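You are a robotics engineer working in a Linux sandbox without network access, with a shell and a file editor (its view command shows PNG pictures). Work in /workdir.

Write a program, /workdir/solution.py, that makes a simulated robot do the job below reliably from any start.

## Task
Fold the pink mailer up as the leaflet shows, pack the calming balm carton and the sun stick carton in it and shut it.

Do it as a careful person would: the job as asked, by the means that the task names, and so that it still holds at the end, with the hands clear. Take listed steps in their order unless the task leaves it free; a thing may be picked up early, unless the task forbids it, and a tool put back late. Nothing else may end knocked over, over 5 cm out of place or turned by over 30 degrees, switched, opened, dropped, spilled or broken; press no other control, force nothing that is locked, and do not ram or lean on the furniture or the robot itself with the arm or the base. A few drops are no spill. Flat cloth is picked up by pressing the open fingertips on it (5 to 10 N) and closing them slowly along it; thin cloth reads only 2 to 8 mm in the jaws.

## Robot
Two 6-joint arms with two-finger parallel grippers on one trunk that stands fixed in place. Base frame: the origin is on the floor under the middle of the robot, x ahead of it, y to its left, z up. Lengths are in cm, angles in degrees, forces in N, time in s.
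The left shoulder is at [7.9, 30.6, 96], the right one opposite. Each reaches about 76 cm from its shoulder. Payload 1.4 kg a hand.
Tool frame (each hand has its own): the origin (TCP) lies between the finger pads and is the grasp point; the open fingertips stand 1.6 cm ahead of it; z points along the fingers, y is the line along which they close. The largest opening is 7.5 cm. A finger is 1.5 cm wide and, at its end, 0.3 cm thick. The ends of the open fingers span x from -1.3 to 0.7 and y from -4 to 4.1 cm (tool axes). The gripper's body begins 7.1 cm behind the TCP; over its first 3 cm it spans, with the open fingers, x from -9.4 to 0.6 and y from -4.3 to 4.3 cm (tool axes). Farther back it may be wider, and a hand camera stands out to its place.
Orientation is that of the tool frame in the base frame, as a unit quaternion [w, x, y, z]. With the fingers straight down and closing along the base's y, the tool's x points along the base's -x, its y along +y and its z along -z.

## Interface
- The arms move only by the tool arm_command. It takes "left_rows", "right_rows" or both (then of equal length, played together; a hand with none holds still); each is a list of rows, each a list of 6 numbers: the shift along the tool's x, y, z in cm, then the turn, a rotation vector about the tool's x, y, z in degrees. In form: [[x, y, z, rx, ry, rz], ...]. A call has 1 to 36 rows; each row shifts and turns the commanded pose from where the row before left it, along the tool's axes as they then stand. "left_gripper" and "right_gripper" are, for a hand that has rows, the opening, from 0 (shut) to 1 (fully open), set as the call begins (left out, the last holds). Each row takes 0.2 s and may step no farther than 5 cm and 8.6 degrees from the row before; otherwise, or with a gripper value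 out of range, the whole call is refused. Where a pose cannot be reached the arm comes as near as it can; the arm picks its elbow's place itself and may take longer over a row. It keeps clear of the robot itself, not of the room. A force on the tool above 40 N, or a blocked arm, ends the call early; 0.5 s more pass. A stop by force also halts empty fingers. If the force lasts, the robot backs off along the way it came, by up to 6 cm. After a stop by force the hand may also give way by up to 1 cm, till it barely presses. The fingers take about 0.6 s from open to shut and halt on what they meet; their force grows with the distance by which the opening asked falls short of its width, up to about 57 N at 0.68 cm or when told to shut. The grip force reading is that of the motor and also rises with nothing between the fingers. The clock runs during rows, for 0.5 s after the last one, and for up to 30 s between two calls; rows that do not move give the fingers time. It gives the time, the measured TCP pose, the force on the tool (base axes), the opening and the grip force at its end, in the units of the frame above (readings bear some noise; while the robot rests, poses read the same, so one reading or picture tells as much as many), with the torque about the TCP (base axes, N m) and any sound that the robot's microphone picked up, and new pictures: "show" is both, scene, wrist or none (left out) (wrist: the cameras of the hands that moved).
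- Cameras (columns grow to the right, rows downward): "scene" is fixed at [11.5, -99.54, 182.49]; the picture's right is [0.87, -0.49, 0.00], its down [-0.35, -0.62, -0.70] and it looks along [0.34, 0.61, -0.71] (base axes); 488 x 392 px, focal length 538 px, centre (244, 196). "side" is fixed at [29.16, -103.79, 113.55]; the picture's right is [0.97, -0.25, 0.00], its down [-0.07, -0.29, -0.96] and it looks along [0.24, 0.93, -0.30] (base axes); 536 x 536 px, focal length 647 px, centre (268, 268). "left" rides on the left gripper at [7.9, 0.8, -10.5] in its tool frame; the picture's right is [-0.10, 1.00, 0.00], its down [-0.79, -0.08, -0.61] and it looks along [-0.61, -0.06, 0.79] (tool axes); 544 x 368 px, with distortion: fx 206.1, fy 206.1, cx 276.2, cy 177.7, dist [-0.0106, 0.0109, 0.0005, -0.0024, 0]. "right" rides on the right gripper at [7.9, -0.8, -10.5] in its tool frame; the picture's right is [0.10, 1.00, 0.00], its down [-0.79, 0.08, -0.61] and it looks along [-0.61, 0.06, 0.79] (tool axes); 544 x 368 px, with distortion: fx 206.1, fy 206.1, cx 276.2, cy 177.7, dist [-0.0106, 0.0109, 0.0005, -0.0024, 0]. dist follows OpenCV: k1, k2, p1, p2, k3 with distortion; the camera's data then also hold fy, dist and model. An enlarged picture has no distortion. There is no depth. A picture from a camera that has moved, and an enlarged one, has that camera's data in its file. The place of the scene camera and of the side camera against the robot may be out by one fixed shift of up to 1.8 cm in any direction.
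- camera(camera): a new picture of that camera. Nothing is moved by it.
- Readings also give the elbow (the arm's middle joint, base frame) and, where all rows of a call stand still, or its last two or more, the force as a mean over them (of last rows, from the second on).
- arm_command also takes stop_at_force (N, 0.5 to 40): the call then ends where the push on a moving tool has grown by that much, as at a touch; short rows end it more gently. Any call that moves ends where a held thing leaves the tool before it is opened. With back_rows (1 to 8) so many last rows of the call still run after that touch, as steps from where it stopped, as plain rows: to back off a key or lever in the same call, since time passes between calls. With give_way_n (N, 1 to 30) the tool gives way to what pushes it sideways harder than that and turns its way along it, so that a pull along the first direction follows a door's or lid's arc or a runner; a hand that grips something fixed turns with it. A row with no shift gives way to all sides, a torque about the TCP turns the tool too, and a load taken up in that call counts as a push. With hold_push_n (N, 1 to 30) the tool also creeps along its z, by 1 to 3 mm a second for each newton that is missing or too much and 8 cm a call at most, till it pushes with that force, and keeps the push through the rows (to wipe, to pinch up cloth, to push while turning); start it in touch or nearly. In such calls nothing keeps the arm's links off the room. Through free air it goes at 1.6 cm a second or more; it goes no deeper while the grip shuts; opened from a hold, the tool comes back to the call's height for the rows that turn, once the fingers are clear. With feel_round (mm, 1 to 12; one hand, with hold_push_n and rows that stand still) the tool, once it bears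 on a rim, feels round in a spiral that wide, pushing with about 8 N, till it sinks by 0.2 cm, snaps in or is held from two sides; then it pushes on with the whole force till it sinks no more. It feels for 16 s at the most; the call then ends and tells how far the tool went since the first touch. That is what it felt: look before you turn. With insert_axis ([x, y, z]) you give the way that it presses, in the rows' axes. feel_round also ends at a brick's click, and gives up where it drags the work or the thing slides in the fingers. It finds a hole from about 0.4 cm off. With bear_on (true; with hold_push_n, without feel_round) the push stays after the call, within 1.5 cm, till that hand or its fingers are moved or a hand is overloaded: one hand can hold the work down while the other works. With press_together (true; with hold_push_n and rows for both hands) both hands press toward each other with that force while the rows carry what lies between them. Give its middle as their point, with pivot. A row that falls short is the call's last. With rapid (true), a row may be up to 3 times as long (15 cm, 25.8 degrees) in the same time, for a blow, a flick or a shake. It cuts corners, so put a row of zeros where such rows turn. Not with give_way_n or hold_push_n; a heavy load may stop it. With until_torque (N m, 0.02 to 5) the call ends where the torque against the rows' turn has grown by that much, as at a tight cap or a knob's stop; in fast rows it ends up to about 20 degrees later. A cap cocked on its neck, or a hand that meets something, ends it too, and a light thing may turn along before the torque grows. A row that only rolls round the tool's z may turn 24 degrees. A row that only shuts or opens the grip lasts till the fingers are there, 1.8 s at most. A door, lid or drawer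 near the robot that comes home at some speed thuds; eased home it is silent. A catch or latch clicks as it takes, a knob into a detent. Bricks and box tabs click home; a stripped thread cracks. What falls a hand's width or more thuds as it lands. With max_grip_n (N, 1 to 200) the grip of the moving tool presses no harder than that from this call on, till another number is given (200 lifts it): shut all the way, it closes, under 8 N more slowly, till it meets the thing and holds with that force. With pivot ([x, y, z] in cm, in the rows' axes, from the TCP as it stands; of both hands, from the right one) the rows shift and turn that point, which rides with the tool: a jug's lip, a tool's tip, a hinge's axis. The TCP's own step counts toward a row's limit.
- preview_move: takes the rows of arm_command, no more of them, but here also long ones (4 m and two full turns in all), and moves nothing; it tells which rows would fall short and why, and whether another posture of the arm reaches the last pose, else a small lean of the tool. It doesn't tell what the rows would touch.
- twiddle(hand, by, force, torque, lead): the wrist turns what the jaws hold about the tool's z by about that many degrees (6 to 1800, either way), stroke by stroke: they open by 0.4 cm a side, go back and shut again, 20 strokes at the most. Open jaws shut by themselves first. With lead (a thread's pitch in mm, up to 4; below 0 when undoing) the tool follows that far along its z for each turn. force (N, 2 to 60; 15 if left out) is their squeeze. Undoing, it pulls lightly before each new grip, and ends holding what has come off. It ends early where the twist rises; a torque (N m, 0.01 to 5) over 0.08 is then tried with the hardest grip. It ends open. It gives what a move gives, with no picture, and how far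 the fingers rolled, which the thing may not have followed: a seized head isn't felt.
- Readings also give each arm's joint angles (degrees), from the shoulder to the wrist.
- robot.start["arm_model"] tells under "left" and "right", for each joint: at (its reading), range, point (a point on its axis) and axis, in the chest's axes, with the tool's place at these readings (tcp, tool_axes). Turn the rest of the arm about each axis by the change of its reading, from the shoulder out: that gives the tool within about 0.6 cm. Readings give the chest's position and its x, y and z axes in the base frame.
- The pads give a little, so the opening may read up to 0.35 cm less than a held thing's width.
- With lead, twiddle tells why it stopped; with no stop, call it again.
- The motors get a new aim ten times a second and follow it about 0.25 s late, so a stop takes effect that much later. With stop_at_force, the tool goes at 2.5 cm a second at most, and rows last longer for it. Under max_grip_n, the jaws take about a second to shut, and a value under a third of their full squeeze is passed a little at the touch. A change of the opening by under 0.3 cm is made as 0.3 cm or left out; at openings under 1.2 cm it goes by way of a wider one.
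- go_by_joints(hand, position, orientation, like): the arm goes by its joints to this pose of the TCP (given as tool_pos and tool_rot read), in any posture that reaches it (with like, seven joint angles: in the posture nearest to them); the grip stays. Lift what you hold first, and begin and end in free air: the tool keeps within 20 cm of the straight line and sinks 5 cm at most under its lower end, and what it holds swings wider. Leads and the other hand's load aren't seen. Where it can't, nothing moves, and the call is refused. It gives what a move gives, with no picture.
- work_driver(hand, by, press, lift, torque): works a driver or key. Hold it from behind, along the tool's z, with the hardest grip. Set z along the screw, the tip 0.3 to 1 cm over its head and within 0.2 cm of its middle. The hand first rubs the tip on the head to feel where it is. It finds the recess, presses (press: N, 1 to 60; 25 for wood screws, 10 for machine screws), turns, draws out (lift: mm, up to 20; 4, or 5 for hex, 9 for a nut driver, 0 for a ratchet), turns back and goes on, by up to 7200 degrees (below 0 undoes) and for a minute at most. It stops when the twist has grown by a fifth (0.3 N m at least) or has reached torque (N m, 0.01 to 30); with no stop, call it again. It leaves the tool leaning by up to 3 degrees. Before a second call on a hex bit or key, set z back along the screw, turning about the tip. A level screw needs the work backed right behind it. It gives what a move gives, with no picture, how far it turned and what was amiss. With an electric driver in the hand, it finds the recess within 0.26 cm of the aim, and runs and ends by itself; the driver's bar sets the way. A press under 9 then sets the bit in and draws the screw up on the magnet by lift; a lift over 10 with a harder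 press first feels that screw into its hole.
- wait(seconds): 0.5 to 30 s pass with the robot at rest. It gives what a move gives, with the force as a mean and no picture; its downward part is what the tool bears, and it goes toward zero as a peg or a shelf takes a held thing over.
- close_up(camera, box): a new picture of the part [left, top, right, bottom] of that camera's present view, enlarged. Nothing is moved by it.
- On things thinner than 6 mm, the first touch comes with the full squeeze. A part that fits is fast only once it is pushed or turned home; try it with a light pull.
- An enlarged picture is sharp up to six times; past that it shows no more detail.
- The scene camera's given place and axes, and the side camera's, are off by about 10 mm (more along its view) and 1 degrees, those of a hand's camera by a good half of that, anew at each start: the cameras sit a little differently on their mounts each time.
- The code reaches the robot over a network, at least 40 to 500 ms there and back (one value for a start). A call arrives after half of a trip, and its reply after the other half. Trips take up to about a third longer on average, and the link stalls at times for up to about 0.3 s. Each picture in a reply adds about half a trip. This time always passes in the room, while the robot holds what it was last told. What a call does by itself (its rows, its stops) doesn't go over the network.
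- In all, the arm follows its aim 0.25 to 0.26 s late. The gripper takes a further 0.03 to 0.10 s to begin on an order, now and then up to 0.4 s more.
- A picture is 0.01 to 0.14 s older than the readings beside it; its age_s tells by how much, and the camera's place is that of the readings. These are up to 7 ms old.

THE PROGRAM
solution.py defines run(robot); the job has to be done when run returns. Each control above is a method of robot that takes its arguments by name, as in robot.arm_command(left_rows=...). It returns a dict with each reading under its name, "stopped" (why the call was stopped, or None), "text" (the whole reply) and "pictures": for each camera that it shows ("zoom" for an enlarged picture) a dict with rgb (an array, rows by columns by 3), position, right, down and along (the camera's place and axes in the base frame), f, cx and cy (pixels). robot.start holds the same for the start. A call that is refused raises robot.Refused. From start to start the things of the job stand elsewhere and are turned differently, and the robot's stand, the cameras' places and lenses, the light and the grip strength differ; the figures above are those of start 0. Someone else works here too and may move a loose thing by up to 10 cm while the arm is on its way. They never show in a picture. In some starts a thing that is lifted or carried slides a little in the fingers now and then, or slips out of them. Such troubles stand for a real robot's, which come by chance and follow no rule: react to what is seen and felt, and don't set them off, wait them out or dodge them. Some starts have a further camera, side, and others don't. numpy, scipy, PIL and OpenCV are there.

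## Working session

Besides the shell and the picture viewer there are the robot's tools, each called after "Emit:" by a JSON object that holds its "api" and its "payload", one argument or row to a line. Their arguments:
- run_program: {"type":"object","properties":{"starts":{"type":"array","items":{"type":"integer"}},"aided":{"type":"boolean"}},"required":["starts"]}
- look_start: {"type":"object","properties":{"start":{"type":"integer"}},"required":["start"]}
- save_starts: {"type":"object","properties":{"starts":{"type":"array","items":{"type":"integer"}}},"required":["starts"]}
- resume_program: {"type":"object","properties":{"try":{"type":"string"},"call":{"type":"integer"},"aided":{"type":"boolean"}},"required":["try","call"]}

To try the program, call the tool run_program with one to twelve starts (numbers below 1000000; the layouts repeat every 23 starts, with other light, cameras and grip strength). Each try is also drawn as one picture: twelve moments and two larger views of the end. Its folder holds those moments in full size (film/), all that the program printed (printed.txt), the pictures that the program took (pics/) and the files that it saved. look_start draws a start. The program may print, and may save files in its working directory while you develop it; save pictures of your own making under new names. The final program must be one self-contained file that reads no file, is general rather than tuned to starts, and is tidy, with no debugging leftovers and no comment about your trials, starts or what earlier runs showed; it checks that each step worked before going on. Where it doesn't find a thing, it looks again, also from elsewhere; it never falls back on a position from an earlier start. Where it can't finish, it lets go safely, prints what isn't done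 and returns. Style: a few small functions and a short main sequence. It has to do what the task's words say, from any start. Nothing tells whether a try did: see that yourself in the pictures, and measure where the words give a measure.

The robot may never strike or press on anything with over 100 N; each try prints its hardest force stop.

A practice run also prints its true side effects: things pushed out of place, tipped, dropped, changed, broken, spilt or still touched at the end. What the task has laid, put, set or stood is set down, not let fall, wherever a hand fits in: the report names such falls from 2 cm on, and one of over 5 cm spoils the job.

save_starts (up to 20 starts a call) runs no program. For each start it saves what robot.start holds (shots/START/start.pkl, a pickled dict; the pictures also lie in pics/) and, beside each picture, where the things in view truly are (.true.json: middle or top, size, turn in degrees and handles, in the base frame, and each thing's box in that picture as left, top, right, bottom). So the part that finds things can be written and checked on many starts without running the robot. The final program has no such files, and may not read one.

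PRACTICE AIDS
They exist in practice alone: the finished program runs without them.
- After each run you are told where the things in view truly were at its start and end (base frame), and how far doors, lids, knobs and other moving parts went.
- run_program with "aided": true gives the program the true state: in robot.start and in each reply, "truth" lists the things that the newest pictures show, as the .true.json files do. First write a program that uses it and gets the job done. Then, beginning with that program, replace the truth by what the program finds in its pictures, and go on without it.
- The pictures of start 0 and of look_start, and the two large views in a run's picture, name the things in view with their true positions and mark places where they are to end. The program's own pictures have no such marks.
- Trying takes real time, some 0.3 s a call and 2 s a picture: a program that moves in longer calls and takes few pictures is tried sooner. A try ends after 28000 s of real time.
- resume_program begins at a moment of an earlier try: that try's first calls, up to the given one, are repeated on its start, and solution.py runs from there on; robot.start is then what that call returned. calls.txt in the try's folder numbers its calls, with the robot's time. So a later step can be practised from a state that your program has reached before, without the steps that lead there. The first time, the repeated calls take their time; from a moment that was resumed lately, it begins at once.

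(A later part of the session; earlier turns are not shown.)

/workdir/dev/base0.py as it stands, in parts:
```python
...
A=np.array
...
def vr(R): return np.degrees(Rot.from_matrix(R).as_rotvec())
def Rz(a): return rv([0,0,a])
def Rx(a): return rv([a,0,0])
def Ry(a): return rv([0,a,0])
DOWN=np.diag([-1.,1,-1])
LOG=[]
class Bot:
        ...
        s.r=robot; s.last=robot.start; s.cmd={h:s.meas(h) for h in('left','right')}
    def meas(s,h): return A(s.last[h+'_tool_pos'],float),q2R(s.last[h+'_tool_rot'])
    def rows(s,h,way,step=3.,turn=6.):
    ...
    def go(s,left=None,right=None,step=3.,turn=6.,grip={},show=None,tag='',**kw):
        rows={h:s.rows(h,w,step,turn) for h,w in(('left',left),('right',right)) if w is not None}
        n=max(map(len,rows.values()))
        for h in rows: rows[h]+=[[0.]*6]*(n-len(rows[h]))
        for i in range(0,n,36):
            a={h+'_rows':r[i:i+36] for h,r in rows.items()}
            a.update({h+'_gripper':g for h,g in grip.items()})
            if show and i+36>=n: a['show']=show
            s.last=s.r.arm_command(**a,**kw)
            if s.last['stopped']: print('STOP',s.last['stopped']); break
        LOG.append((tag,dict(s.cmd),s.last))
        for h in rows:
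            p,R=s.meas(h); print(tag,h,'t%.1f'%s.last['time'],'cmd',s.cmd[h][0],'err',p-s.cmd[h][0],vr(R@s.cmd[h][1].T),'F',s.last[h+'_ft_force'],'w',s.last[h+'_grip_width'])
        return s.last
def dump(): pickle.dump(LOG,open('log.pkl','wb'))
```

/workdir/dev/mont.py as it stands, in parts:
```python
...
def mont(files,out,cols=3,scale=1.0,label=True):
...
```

View /workdir/m0.png

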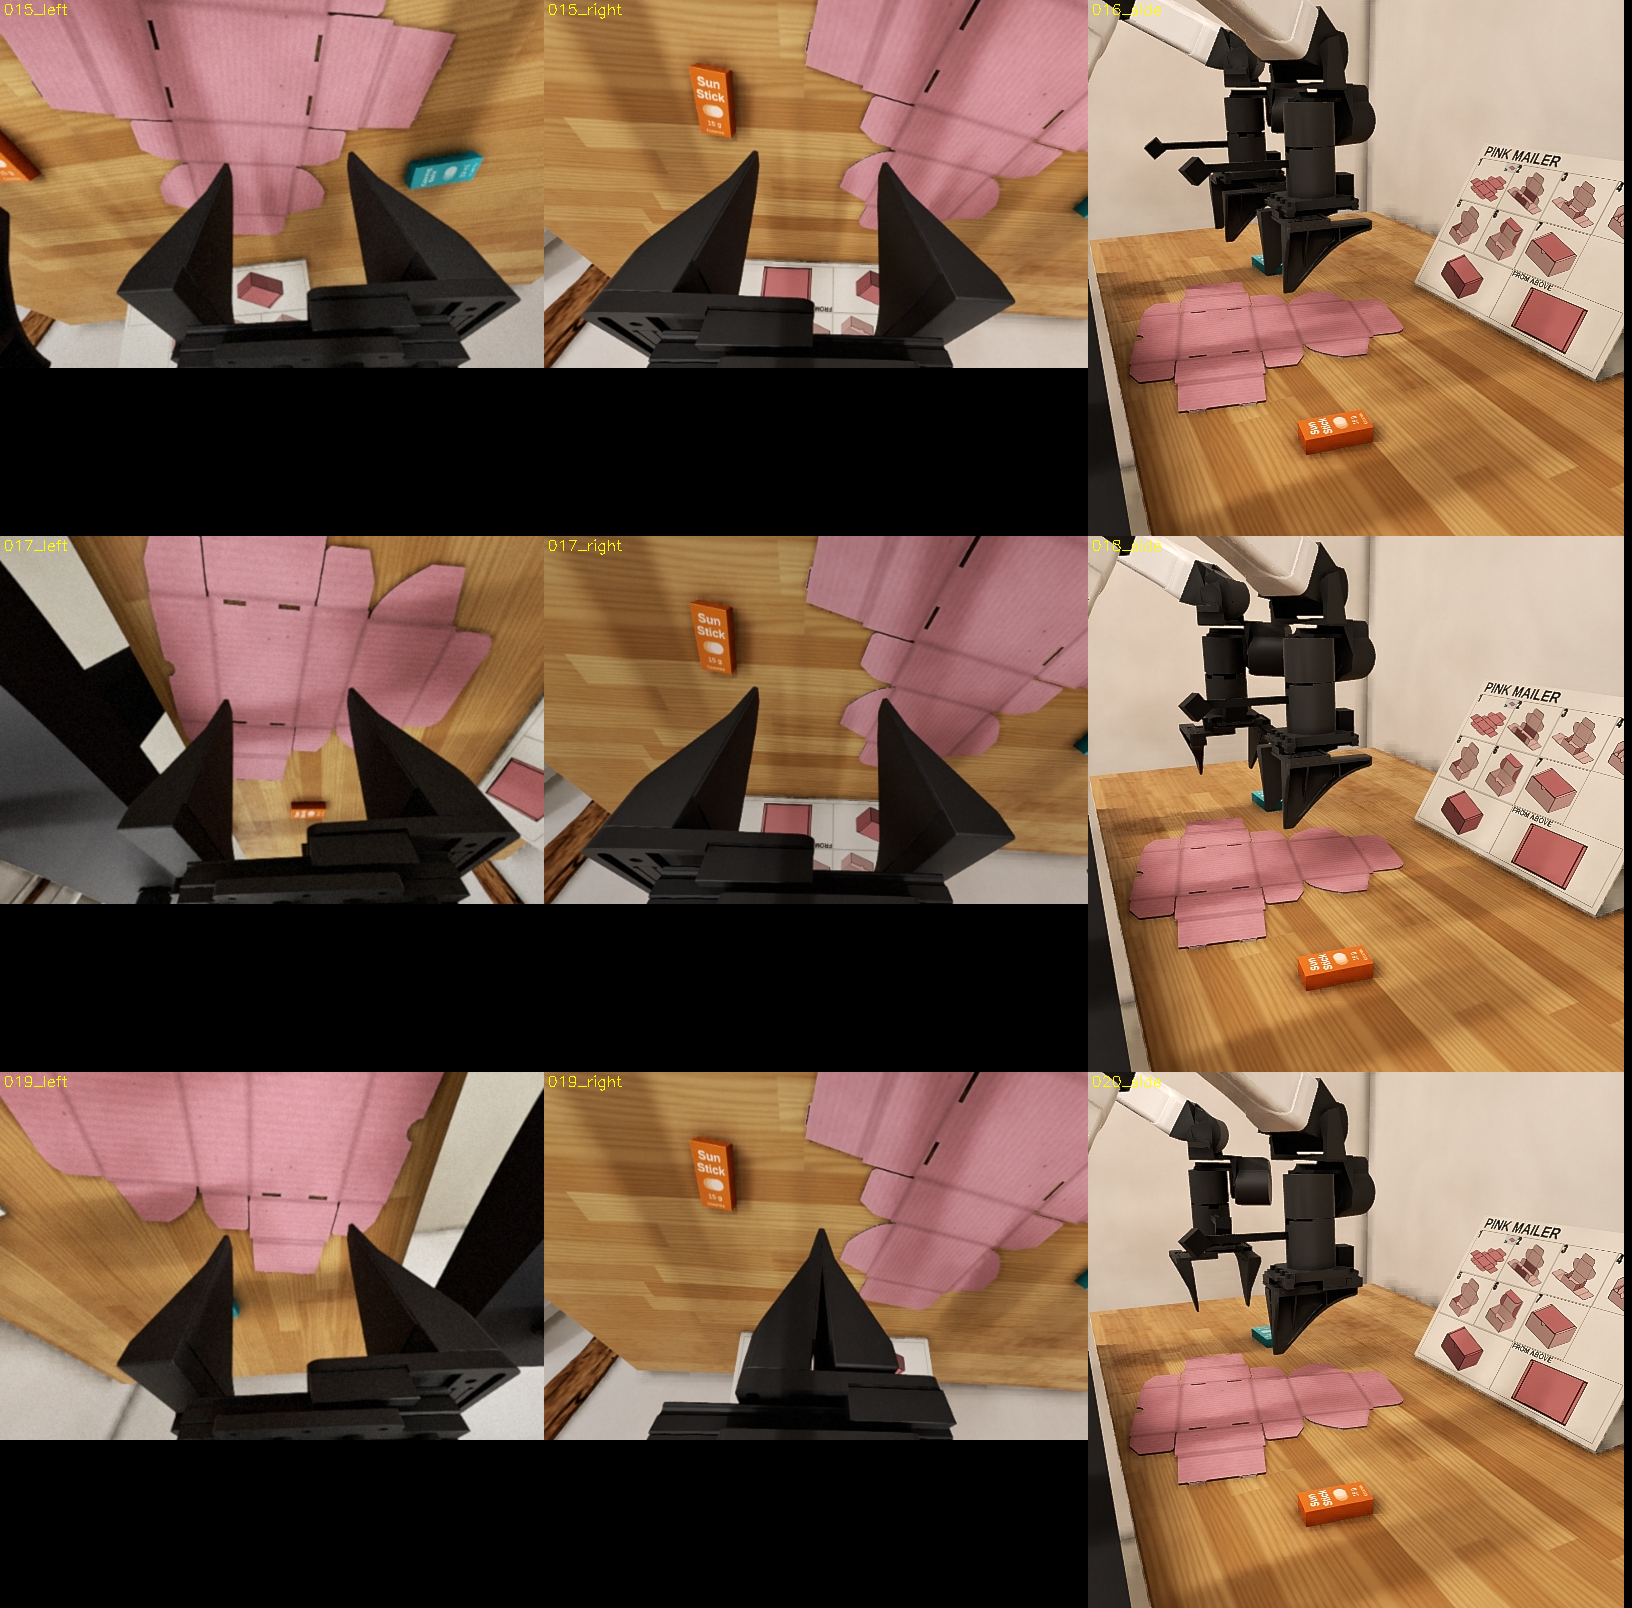

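```bash
cd /workdir; cat > dev/e2.py <<'E'
def proj(c,P):
    d=A(P)-c['position']; z=d@c['along']; return A([d@c['right']/z*c['f']+c['cx'],d@c['down']/z*c['f']+c['cy']])
def run(robot):
    b=Bot(robot)
    b.go(left=[((30,38,98),DOWN)],right=[((30,-55,98),DOWN)],tag='a')
    for x in (140,205,270):
        for y in (155,205,245):
            r=robot.close_up(camera='scene',box=[x,y,x+81,y+65]); LOG.append(('tile',0,r))
    c=robot.start['pictures']['side']; print(c['position'],c['along'])
    P=A([42,-30,92.])
    d=P-c['position']; az=np.degrees(np.arctan2(d[1],d[0])); el=np.degrees(np.arctan2(-d[2],np.hypot(*d[:2])))
    print(az,el)
    for tag,R,g in (('y',Rz(az)@Ry(el)@Rz(-90)@DOWN,0),('x',Rz(az)@Ry(el)@DOWN,0),('x',Rz(az)@Ry(el)@DOWN,1)):
        b.go(right=[(P,R)],grip={'right':g},tag=tag); b.go(right=[(P,R)]*4)
        for off,w in((-9,130),(-3,55)):
            u=proj(c,P+R@A([-2 if tag=='y' else 0,0,off])); r=robot.close_up(camera='side',box=[u[0]-w,u[1]-w,u[0]+w,u[1]+w]); LOG.append((tag,b.meas('right'),r))
    dump()
E
cat dev/base0.py dev/e2.py > solution.py
```

```text
(no output)
```

Emit:
{"api": "run_program", "payload": {
  "starts": [1]
}}

```text
start 1: the program ran to its end; ended at 18 s after 22 calls; force stops 0; side effects: none; picture: runs/005_start1/film.png
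truly, at the start (base frame, cm): pink mailer middle [50.6, -15.2, 74.1], turned -16.0 degrees; calming balm carton middle [47.9, 23.8, 74.9], turned -126.0 degrees; pink mailer inside top [50.7, -14.8, 74.3], turned -16.0 degrees; sun stick carton middle [54.6, -43.5, 74.9], turned -178.0 degrees; pink mailer left lid wing middle [45.6, 4.3, 74.1], turned to 0.0 degrees (shut 90.0, open 0.0); pink mailer left back ear middle [42.3, -3.9, 74.1], turned to 0.0 degrees (shut 90.0, open 0.0); pink mailer left inner wall middle [32.4, -10.1, 74.1], turned to 0.0 degrees (shut 90.0, open 0.0); pink mailer left wall top middle [35.7, -11.0, 74.1], turned to 0.0 degrees (shut 90.0, open 0.0); pink mailer left outer wall middle [39.0, -12.0, 74.1], turned to -0.0 degrees (shut 90.0, open 0.0); pink mailer lid middle [55.3, 1.6, 74.1], turned to -0.0 degrees (shut 90.0, open 0.0); pink mailer back wall middle [53.0, -6.7, 74.1], turned to -0.0 degrees (shut 90.0, open 0.0); pink mailer tuck flap middle [57.5, 9.6, 74.1], turned to -0.0 degrees (shut 90.0, open 0.0); pink mailer left front ear middle [37.7, -20.6, 74.1], turned to -0.0 degrees (shut 90.0, open 0.0); pink mailer right lid wing middle [65.0, -1.1, 74.1], turned to 0.0 degrees (shut 90.0, open 0.0); pink mailer front wall middle [48.2, -23.6, 74.1], turned to 0.0 degrees (shut 90.0, open 0.0); pink mailer right back ear middle [63.5, -9.8, 74.1], turned to 0.0 degrees (shut 90.0, open 0.0)
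truly, at the end (base frame, cm): pink mailer middle [50.6, -15.2, 74.1], turned -16.0 degrees; calming balm carton middle [47.9, 23.8, 74.9], turned -126.0 degrees; pink mailer inside top [50.7, -14.8, 74.3], turned -16.0 degrees; sun stick carton middle [54.6, -43.5, 74.9], turned -178.0 degrees; pink mailer front wall middle [48.2, -23.6, 74.1], turned to 0.0 degrees (shut 90.0, open 0.0); pink mailer left front ear middle [37.7, -20.6, 74.1], turned to -0.0 degrees (shut 90.0, open 0.0); pink mailer right front ear middle [58.9, -26.5, 74.1], turned to -0.0 degrees (shut 90.0, open 0.0); pink mailer left outer wall middle [39.0, -12.0, 74.1], turned to -0.0 degrees (shut 90.0, open 0.0); pink mailer left wall top middle [35.7, -11.0, 74.1], turned to 0.0 degrees (shut 90.0, open 0.0); pink mailer left inner wall middle [32.4, -10.1, 74.1], turned to 0.0 degrees (shut 90.0, open 0.0); pink mailer right outer wall middle [62.2, -18.4, 74.1], turned to -0.0 degrees (shut 90.0, open 0.0); pink mailer back wall middle [53.0, -6.7, 74.1], turned to -0.0 degrees (shut 90.0, open 0.0); pink mailer right wall top middle [65.5, -19.4, 74.1], turned to 0.0 degrees (shut 90.0, open 0.0); pink mailer left back ear middle [42.3, -3.9, 74.1], turned to 0.0 degrees (shut 90.0, open 0.0); pink mailer right inner wall middle [68.8, -20.3, 74.1], turned to 0.0 degrees (shut 90.0, open 0.0); pink mailer right back ear middle [63.5, -9.8, 74.1], turned to 0.0 degrees (shut 90.0, open 0.0)
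truly, parts that move: pink mailer left lid wing turns from 90 (shut) to 0 (open) degrees: 0 at the start, 0 to 0 on the way, 0 at the end; pink mailer left back ear turns from 90 (shut) to 0 (open) degrees: 0 at the start, 0 to 0 on the way, 0 at the end; pink mailer left inner wall turns from 90 (shut) to 0 (open) degrees: 0 at the start, 0 to 0 on the way, 0 at the end; pink mailer left wall top turns from 90 (shut) to 0 (open) degrees: 0 at the start, 0 to 0 on the way, 0 at the end; pink mailer left outer wall turns from 90 (shut) to 0 (open) degrees: -0 at the start, -0 to -0 on the way, -0 at the end; pink mailer lid turns from 90 (shut) to 0 (open) degrees: -0 at the start, -0 to -0 on the way, -0 at the end; pink mailer back wall turns from 90 (shut) to 0 (open) degrees: -0 at the start, -0 to -0 on the way, -0 at the end; pink mailer tuck flap turns from 90 (shut) to 0 (open) degrees: -0 at the start, -0 to -0 on the way, -0 at the end
a left t2.8 cmd [30. 38. 98.] err [ 0.03  0.14 -0.08] [ 0.8  -0.23  0.  ] F [0.0, -1.4, -0.9] w 7.5
a right t2.8 cmd [ 30. -55.  98.] err [-0.18 -0.09  0.09] [-0.34 -0.11  0.23] F [-0.8, 1.4, -0.5] w 7.5
[   5.58 -123.98  130.36] [ 0.34  0.87 -0.36]
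68.81719283126269 20.836459432171246
y right t7.2 cmd [ 42. -30.  92.] err [0.08 0.06 0.06] [ 0.38 -0.38  0.38] F [-3.6, -0.4, 0.0] w 0.0
 right t8.6 cmd [ 42. -30.  92.] err [0.08 0.02 0.08] [ 0.38 -0.38  0.38] F [-1.2, 0.0, -0.3] w 0.0
x right t12.8 cmd [ 42. -30.  92.] err [-0.17 -0.1  -0.19] [-0.19  0.65 -0.31] F [-2.7, -0.9, -1.1] w 0.0
 right t14.3 cmd [ 42. -30.  92.] err [-0.15 -0.01 -0.19] [-0.17  0.69 -0.06] F [0.3, -0.6, -0.1] w 0.0
x right t15.9 cmd [ 42. -30.  92.] err [-0.13  0.05 -0.06] [-0.06  0.49 -0.13] F [0.0, 0.0, 0.0] w 7.5
 right t17.3 cmd [ 42. -30.  92.] err [-0.13  0.04 -0.07] [-0.04  0.5  -0.03] F [0.1, 1.1, -0.8] w 7.5
```

```bash
cd /workdir; cat > dev/a2.py <<'E'
exec(open('dev/base0.py').read())
import sys; sys.path.insert(0,'dev'); from mont import mont
L=pickle.load(open('runs/005_start1/log.pkl','rb'))
def proj(c,P):
    d=A(P)-c['position']; z=d@c['along']; return np.stack([d@c['right']/z*c['f']+c['cx'],d@c['down']/z*c['f']+c['cy']],-1)
ims=[]
for tag,m,r in L:
    if tag in 'xy' and tag and 'zoom' in r.get('pictures',{}):
        c=r['pictures']['zoom']; im=c['rgb'][...,::-1].copy(); im=(255*(im/255.)**.55).astype(np.uint8)
        p,R=m; big=c['f']<2500
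        # rectify to the tool plane
        s=20 if big else 45; n=560
        u,v=np.meshgrid((np.arange(n)-n/2)/s,(np.arange(n)-n/2)/s)
        z0=-9 if big else -3
        T=np.stack([-u-2,0*u,v+z0],-1) if tag=='y' else np.stack([0*u,u,v+z0],-1)
        q=proj(c,p+T@R.T).astype(np.float32); o=cv2.remap(im,q[...,0],q[...,1],cv2.INTER_CUBIC)
        for k in range(-30,30,2 if big else 1):
            x=int(n/2+(k if tag=='x' else -k-2)*s); y=int(n/2+(k-z0)*s)
            cv2.line(o,(x,0),(x,n),(0,120,0),1); cv2.line(o,(0,y),(n,y),(0,120,0),1); cv2.putText(o,str(k),(x+1,n-3),0,.35,(0,0,255)); cv2.putText(o,str(k),(0,y-2),0,.35,(0,0,255))
        ims.append(o)
mont(ims[0::2]+ims[1::2],'m0.png',3)
# orthophoto
a=np.radians(-16); Rm=Rz(-16); s=30
u,v=np.meshgrid(np.arange(-25*s,25*s)/s,np.arange(32*s,-15*s,-1)/s)
P=A([50.6,-15.2,74.15])+np.stack([u,v,0*u],-1)@Rm.T
acc=np.zeros(u.shape+(3,)); w=np.zeros(u.shape)
for tag,m,r in L:
    if tag=='tile':
        c=r['pictures']['zoom']; q=proj(c,P).astype(np.float32)
        H,W=c['rgb'].shape[:2]; k=np.clip(np.minimum(np.minimum(q[...,0],W-1-q[...,0]),np.minimum(q[...,1],H-1-q[...,1])),0,None)
        acc+=k[...,None]*cv2.remap(c['rgb'][...,::-1].copy(),q[...,0],q[...,1],cv2.INTER_CUBIC); w+=k
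cv2.imwrite('ortho.png',acc/np.maximum(w,1e-6)[...,None])
E
python3 dev/a2.py
```

```text
[ WARN:0@1.569] global loadsave.cpp:1063 imwrite_ Unsupported depth image for selected encoder is fallbacked to CV_8U.
```

View /workdir/m0.png

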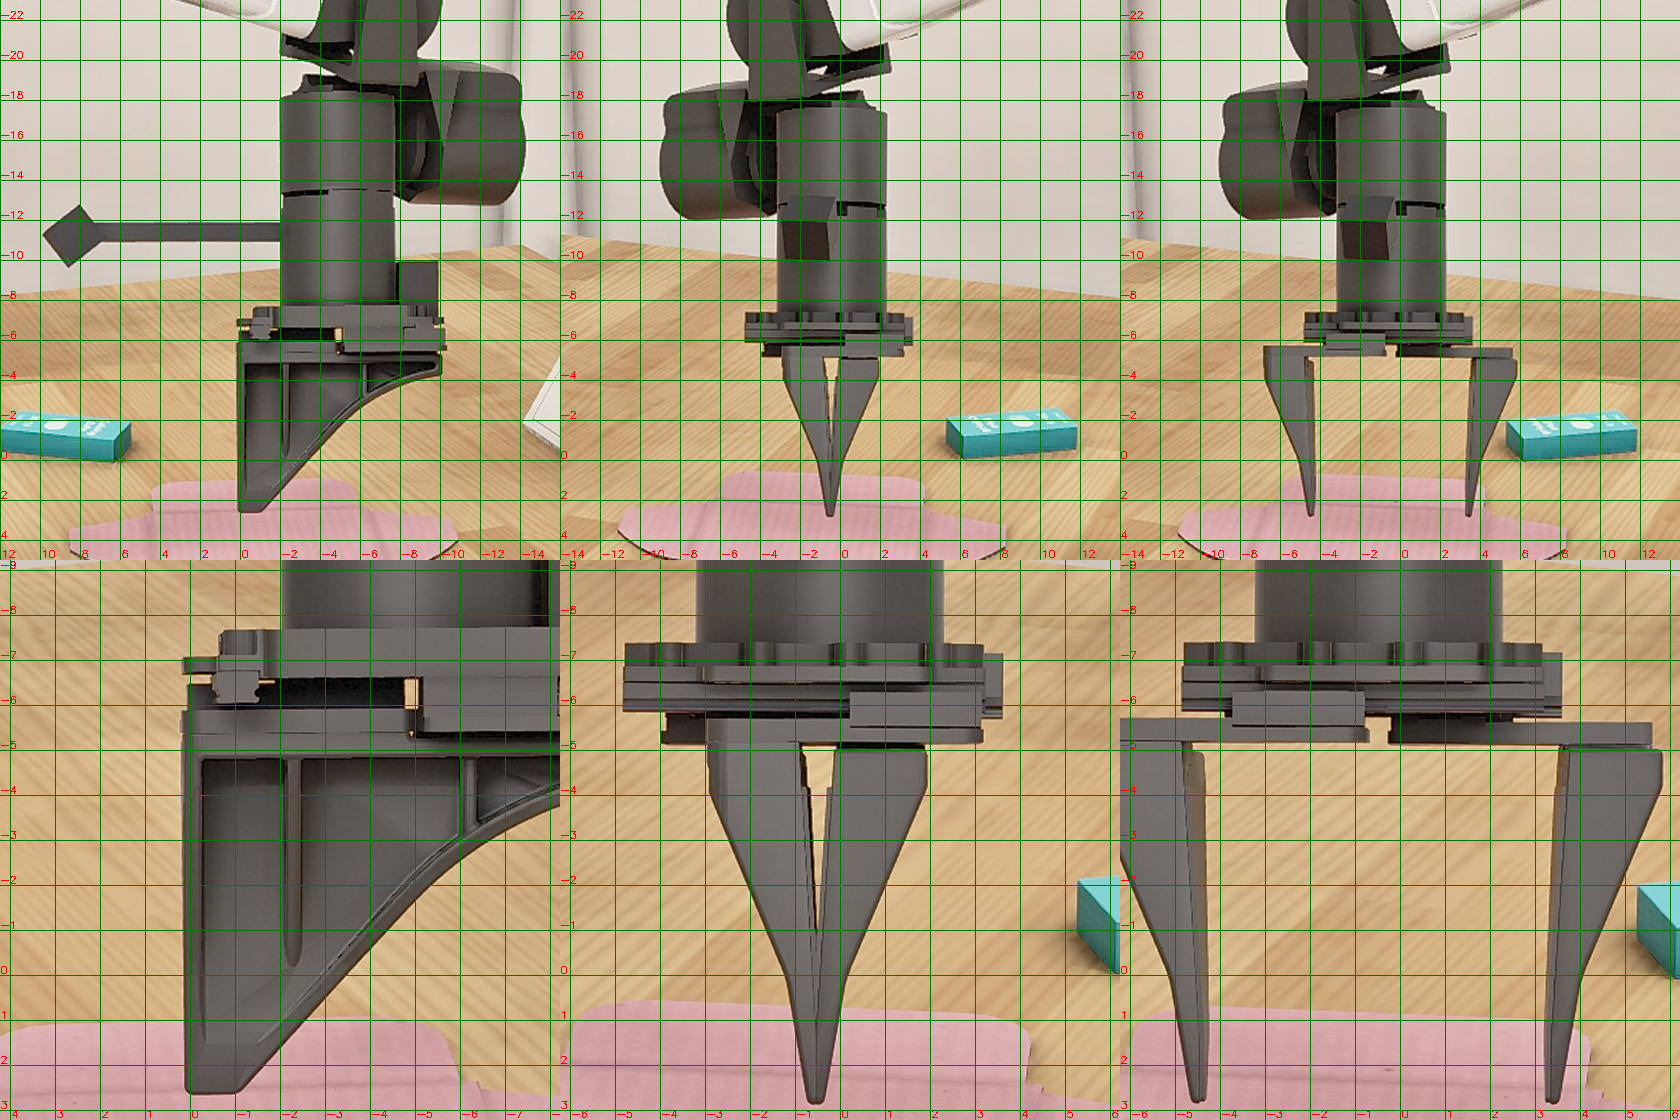

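View /workdir/ortho.png

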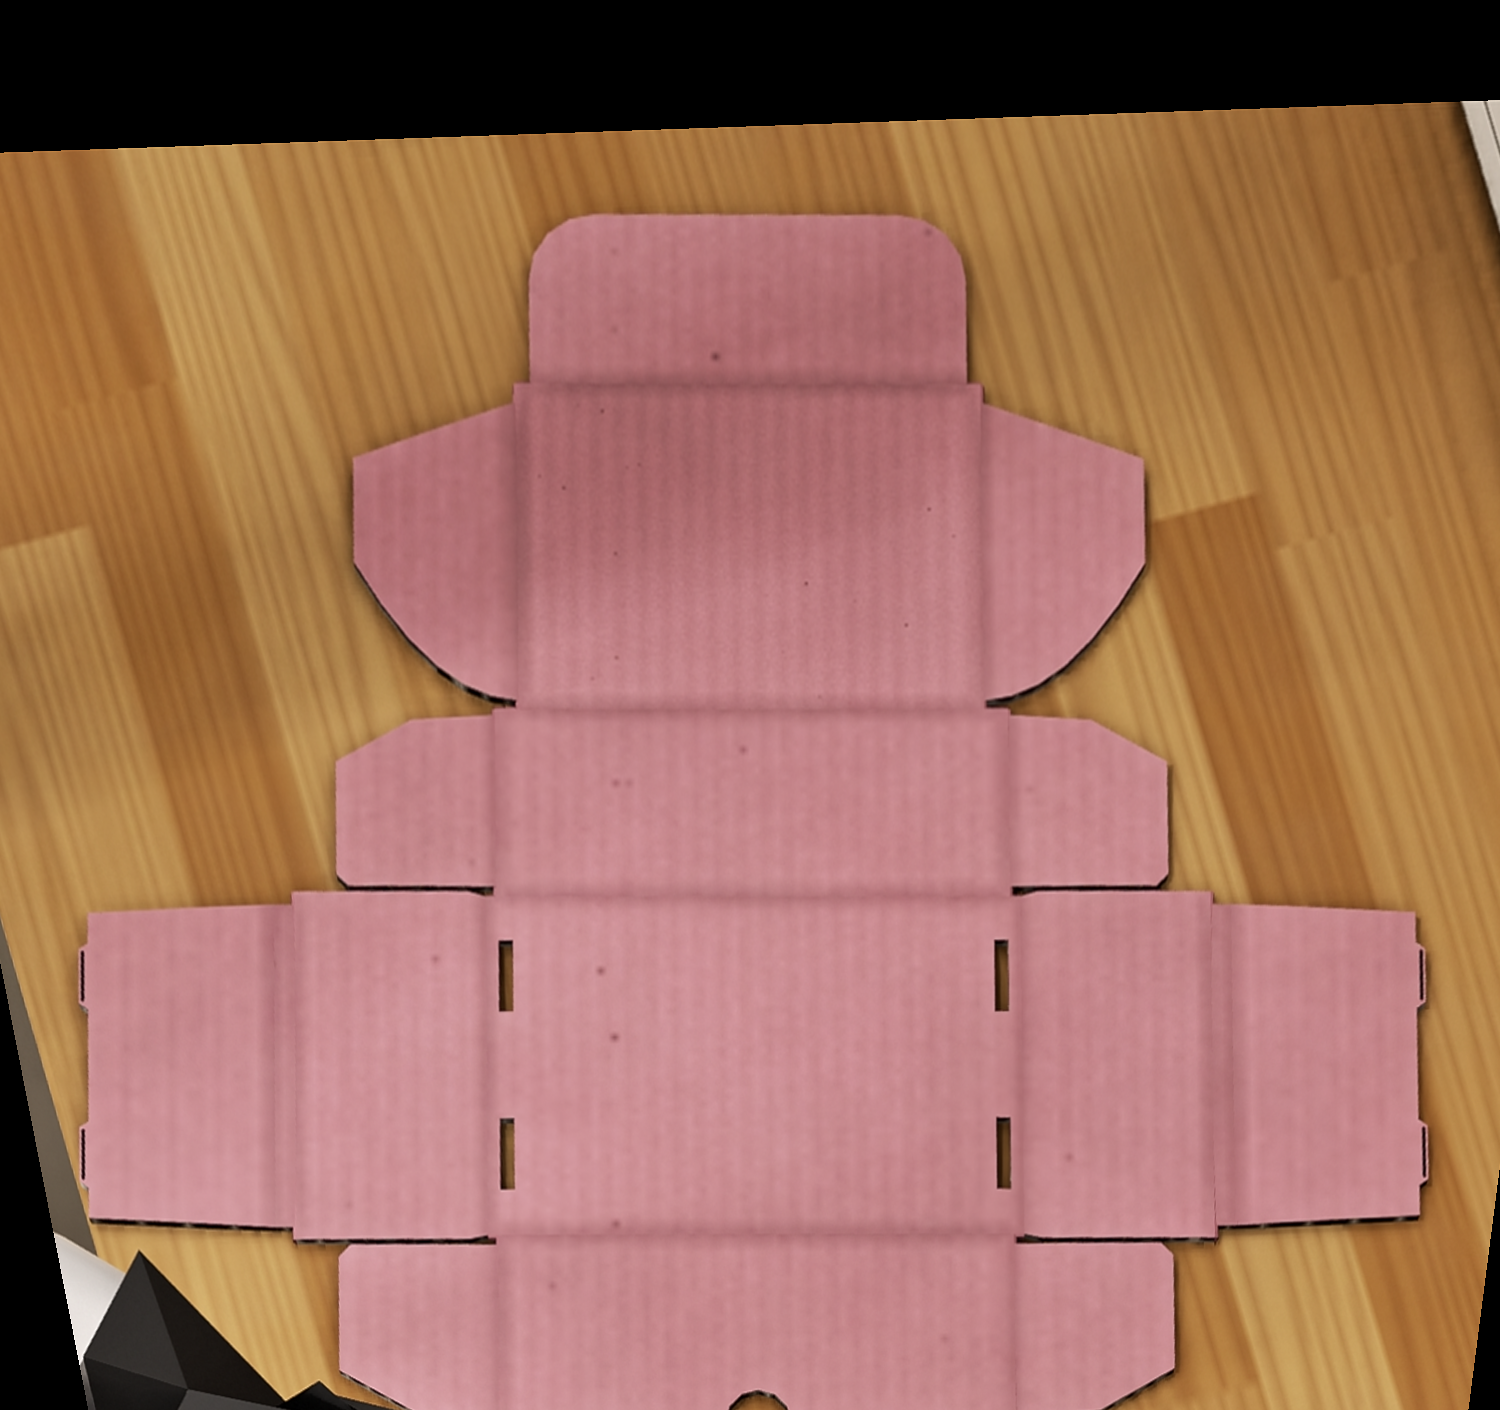

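```bash
cd /workdir
cat >> dev/base0.py <<'E'
TIP=A([0.05,0,1.6])
def tip(p,R,t=TIP): return (A(p,float)-R@t,R)
SH={'front wall':'F','back wall':'B','lid':'L','tuck flap':'T'}
def short(n):
    n=n[12:]
    if n in SH: return SH[n]
    s,r=n.split(' ',1); return s[0]+{'front ear':'FE','back ear':'BE','outer wall':'O','wall top':'W','inner wall':'I','lid wing':'G'}[r]
def tr(r,tag=''):
    T=r.get('truth') or []
    out=[]
    for t in T:
        if t['name']=='pink mailer': out.insert(0,'M%s y%.0f t%s'%(t['centre'],t['yaw'],t.get('tilt')))
        elif 'now' in t and abs(t['now'])>.4: out.append('%s=%.0f'%(short(t['name']),t['now']))
    print('  TRUTH',tag,'t%.1f'%r.get('time',0),' '.join(out))
def mframe(r):
    t=[t for t in r['truth'] if t['name']=='pink mailer'][0]; c=A([*t['centre'][:2],74.]); R=Rz(t['yaw'])
    return (lambda x,y,z: c+R@A([x,y,z])),R
E
cat > dev/e3.py <<'E'
def run(robot):
    b=Bot(robot); M,Rm=mframe(robot.start)
    F=Rm@Rz(90)   # x toward lid, y toward left side
    RL=F@Rz(-30)@Rx(-15)@DOWN
    RR=F@Rx(15)@DOWN
    b.go(left=[tip(M(-3,0,5),RL)],right=[tip(M(24,0,5),RR)],grip={'left':0,'right':0},tag='a')
    for z in (1,.5,0,-.5,-1,-1.5):
        b.go(left=[tip(M(-3,0,z),RL)],right=[tip(M(24,0,max(z,-.5)),RR)],tag='z%.1f'%z,step=1)
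    for x in (22.5,21.5,21):
        r=b.go(right=[tip(M(x,0,-.5),RR)],tag='x%.1f'%x,step=.5,show='wrist' if x==21 else None)
    tr(r)
    for z in (.5,1.5,3):
        r=b.go(right=[tip(M(21-z*.2,0,z),RR)],tag='up%.1f'%z,step=.3,show='both'); tr(r)
    dump()
E
cat dev/base0.py dev/e3.py > solution.py
```

```text
(no output)
```

Emit:
{"api": "run_program", "payload": {
  "starts": [21],
  "aided": true
}}

```text
start 21: the program ran to its end; ended at 19 s after 13 calls; force stops 0; side effects: care box is still touched; picture: runs/006_start21/film.png
truly, at the start (base frame, cm): pink mailer middle [33.1, 8.2, 74.1], turned -102.0 degrees; calming balm carton middle [50.4, 34.7, 74.9], turned -177.0 degrees; pink mailer inside top [33.5, 8.1, 74.3], turned -102.0 degrees; sun stick carton middle [37.8, -24.7, 74.9], turned 82.0 degrees; pink mailer right wall top middle [29.8, -7.0, 74.1], turned to 0.0 degrees (shut 90.0, open 0.0); pink mailer right outer wall middle [30.6, -3.6, 74.1], turned to -0.0 degrees (shut 90.0, open 0.0); pink mailer right inner wall middle [29.1, -10.3, 74.1], turned to 0.0 degrees (shut 90.0, open 0.0); pink mailer right front ear middle [22.3, -0.7, 74.1], turned to -0.0 degrees (shut 90.0, open 0.0); pink mailer right back ear middle [39.2, -4.4, 74.1], turned to 0.0 degrees (shut 90.0, open 0.0); pink mailer front wall middle [24.6, 10.0, 74.1], turned to 0.0 degrees (shut 90.0, open 0.0); pink mailer back wall middle [41.7, 6.3, 74.1], turned to -0.0 degrees (shut 90.0, open 0.0); pink mailer right lid wing middle [48.1, -5.4, 74.1], turned to 0.0 degrees (shut 90.0, open 0.0); pink mailer lid middle [50.2, 4.4, 74.1], turned to -0.0 degrees (shut 90.0, open 0.0); pink mailer left front ear middle [27.0,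 20.8, 74.1], turned to -0.0 degrees (shut 90.0, open 0.0); pink mailer left outer wall middle [35.7, 19.9, 74.1], turned to -0.0 degrees (shut 90.0, open 0.0); pink mailer left back ear middle [43.9, 17.1, 74.1], turned to 0.0 degrees (shut 90.0, open 0.0)
truly, at the end (base frame, cm): pink mailer middle [33.1, 8.2, 74.1], turned -102.0 degrees; calming balm carton middle [50.4, 34.7, 74.9], turned -177.0 degrees; pink mailer inside top [33.5, 8.1, 74.3], turned -102.0 degrees; sun stick carton middle [37.8, -24.7, 74.9], turned 82.0 degrees; pink mailer right inner wall middle [29.1, -10.3, 74.1], turned to 0.0 degrees (shut 90.0, open 0.0); pink mailer right wall top middle [29.8, -7.0, 74.1], turned to 0.0 degrees (shut 90.0, open 0.0); pink mailer left outer wall middle [35.7, 19.9, 74.1], turned to 0.0 degrees (shut 90.0, open 0.0); pink mailer back wall middle [41.7, 6.3, 74.1], turned to 0.0 degrees (shut 90.0, open 0.0); pink mailer front wall middle [24.6, 10.0, 74.1], turned to 0.0 degrees (shut 90.0, open 0.0); pink mailer right outer wall middle [30.6, -3.6, 74.1], turned to -0.0 degrees (shut 90.0, open 0.0); pink mailer left back ear middle [43.9, 17.1, 74.1], turned to 0.0 degrees (shut 90.0, open 0.0); pink mailer left wall top middle [36.4, 23.3, 74.1], turned to -0.0 degrees (shut 90.0, open 0.0); pink mailer left front ear middle [27.0, 20.7, 74.1], turned to 0.0 degrees (shut 90.0, open 0.0); pink mailer right back ear middle [39.2, -4.4, 74.1], turned to -0.0 degrees (shut 90.0, open 0.0); pink mailer right front ear middle [22.3, -0.7, 74.2], turned to -0.0 degrees (shut 90.0, open 0.0); pink mailer left inner wall middle [37.2, 26.6, 74.1], turned to -0.0 degrees (shut 90.0, open 0.0)
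truly, parts that move: pink mailer right wall top turns from 90 (shut) to 0 (open) degrees: 0 at the start, 0 to 0 on the way, 0 at the end; pink mailer right outer wall turns from 90 (shut) to 0 (open) degrees: -0 at the start, -0 to -0 on the way, -0 at the end; pink mailer right inner wall turns from 90 (shut) to 0 (open) degrees: 0 at the start, 0 to 0 on the way, 0 at the end; pink mailer right front ear turns from 90 (shut) to 0 (open) degrees: -0 at the start, -0 to -0 on the way, -0 at the end; pink mailer right back ear turns from 90 (shut) to 0 (open) degrees: 0 at the start, 0 to 0 on the way, -0 at the end; pink mailer front wall turns from 90 (shut) to 0 (open) degrees: 0 at the start, 0 to 0 on the way, 0 at the end; pink mailer back wall turns from 90 (shut) to 0 (open) degrees: -0 at the start, -0 to -0 on the way, 0 at the end; pink mailer right lid wing turns from 90 (shut) to 0 (open) degrees: 0 at the start, 0 to 0 on the way, 0 at the end
a left t4.0 cmd [34.04 11.41 80.55] err [0.   0.31 0.06] [ 0.34 -0.08  0.18] F [-4.0, 1.0, 0.1] w 0.0
a right t4.0 cmd [ 28.07 -15.69  80.55] err [ 0.1  -0.06  0.17] [-0.36 -0.33 -0.21] F [0.2, 0.4, 0.8] w 0.0
z1.0 left t5.5 cmd [34.04 11.41 76.55] err [0.15 0.08 0.24] [ 0.24 -0.3   0.06] F [2.8, -1.5, -0.4] w 0.0
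z1.0 right t5.5 cmd [ 28.07 -15.69  76.55] err [ 0.01 -0.07  0.2 ] [-0.34 -0.23 -0.08] F [-0.5, -0.4, 0.5] w 0.0
z0.5 left t6.4 cmd [34.04 11.41 76.05] err [0.12 0.04 0.16] [ 0.17 -0.16  0.05] F [1.9, 0.1, 1.0] w 0.0
z0.5 right t6.4 cmd [ 28.07 -15.69  76.05] err [ 0.02 -0.06  0.14] [-0.36 -0.36  0.02] F [0.1, 0.6, 1.5] w 0.0
z0.0 left t7.3 cmd [34.04 11.41 75.55] err [0.19 0.09 0.45] [ 0.14 -0.25  0.17] F [-0.3, -0.3, 2.7] w 0.0
z0.0 right t7.3 cmd [ 28.07 -15.69  75.55] err [ 0.03 -0.07  0.1 ] [-0.46 -0.12  0.06] F [-1.1, -0.7, 2.0] w 0.0
z-0.5 left t8.2 cmd [34.04 11.41 75.05] err [0.21 0.07 0.9 ] [ 0.26 -0.29  0.2 ] F [-0.2, 0.4, 4.4] w 0.0
z-0.5 right t8.2 cmd [ 28.07 -15.69  75.05] err [-0.   -0.03  0.55] [-0.33 -0.13  0.05] F [0.2, -1.4, 8.2] w 0.0
z-1.0 left t9.2 cmd [34.04 11.41 74.55] err [0.22 0.03 1.36] [ 0.26 -0.29  0.2 ] F [-0.7, 1.0, 8.2] w 0.0
z-1.0 right t9.2 cmd [ 28.07 -15.69  75.05] err [ 0.02 -0.06  0.57] [-0.33 -0.13  0.05] F [0.0, -0.9, 6.3] w 0.0
z-1.5 left t10.1 cmd [34.04 11.41 74.05] err [0.22 0.03 1.84] [ 0.26 -0.29  0.2 ] F [-0.8, 0.6, 10.7] w 0.0
z-1.5 right t10.1 cmd [ 28.07 -15.69  75.05] err [ 0.02 -0.06  0.57] [-0.33 -0.13  0.05] F [-0.9, -2.0, 5.9] w 0.0
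x22.5 right t11.4 cmd [ 28.38 -14.22  75.05] err [-0.33 -1.26  0.6 ] [-2.11  0.69 -0.33] F [-2.5, -6.3, 12.0] w 0.0
x21.5 right t12.5 cmd [ 28.59 -13.25  75.05] err [-0.52 -2.1   0.57] [-4.5   1.07 -0.44] F [-1.8, -9.9, 14.1] w 0.0
x21.0 right t13.4 cmd [ 28.7  -12.76  75.05] err [-0.62 -2.54  0.57] [-5.39  1.39 -0.41] F [-1.9, -9.2, 14.4] w 0.0
  TRUTH  t13.4 M[33.1, 8.2, 74.1] y-102 t0
up0.5 right t15.0 cmd [ 28.72 -12.66  76.05] err [-0.69 -0.78 -0.05] [-1.97  1.04  0.42] F [0.2, -1.1, -2.2] w 0.0
  TRUTH  t15.0 M[33.1, 8.2, 74.1] y-102 t0
up1.5 right t16.7 cmd [ 28.76 -12.46  77.05] err [-0.12 -0.43 -0.36] [-0.91 -0.05 -0.06] F [1.7, -1.6, -0.3] w 0.0
  TRUTH  t16.7 M[33.1, 8.2, 74.1] y-102 t0
up3.0 right t18.8 cmd [ 28.82 -12.17  78.55] err [-0.02 -0.38 -0.39] [-0.81 -0.19  0.04] F [0.0, -0.5, -0.3] w 0.0
  TRUTH  t18.8 M[33.1, 8.2, 74.1] y-102 t0
```

```bash
cd /workdir; python3 - <<'E'
s=open('dev/base0.py').read()
s=s.replace("""p,R=s.meas(h); print(tag,h,'t%.1f'%s.last['time'],'cmd',s.cmd[h][0],'err',p-s.cmd[h][0],vr(R@s.cmd[h][1].T),'F',s.last[h+'_ft_force'],'w',s.last[h+'_grip_width'])""",
"""p,R=s.meas(h); m=s.inv(p+R@TIP); c=s.inv(s.cmd[h][0]+s.cmd[h][1]@TIP)
            if tag: print(tag,h[0],'c',c,'m',m,'a%.1f'%np.linalg.norm(vr(R@s.cmd[h][1].T)),'F',s.last[h+'_ft_force'],'w',s.last[h+'_grip_width'])""")
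s=s.replace("    def meas(s,h)","    def inv(s,p): return p\n    def tipm(s,h):\n        p,R=s.meas(h); return s.inv(p+R@TIP)\n    def meas(s,h)")
open('dev/base0.py','w').write(s)
E
cat > dev/e3.py <<'E'
def run(robot):
    b=Bot(robot); M,Rm=mframe(robot.start); b.inv=lambda p:(p-M(0,0,0))@Rm
    F=Rm@Rz(90)   # x toward lid, y toward left side
    RL=F@Rz(-30)@Rx(-15)@DOWN
    b.go(left=[tip(M(-3,0,5),RL)],grip={'left':0})
    b.go(left=[tip(M(-3,0,-1.5),RL)],step=1)
    for name,RR in (('v',F@DOWN),('t20',F@Rx(20)@DOWN),('t45',F@Rx(45)@DOWN),('n0',F@Rz(-90)@DOWN),('n30',F@Rx(30)@Rz(-90)@DOWN)):
        b.go(right=[tip(M(23,0,4),RR)],grip={'right':0})
        b.go(right=[tip(M(23,0,1),RR),tip(M(23,0,-.6),RR)],step=.5)
        z0=b.tipm('right')[2]
        b.go(right=[tip(M(23,0,z0-.1),RR)],step=.5,tag=name+' touch')
        b.go(right=[tip(M(21.5,0,z0-.1),RR)],step=.3,tag='in')
        r=b.go(right=[tip(M(20.5,0,z0-.1),RR)],step=.3,tag='in',show='wrist'); tr(r)
        r=b.go(right=[tip(M(20.5,0,z0+2),RR)],step=.3,tag='up',show='wrist'); tr(r)
        b.go(right=[tip(M(24,0,z0+3),RR)],step=1)
    dump()
E
cat dev/base0.py dev/e3.py > solution.py
```

```text
(no output)
```

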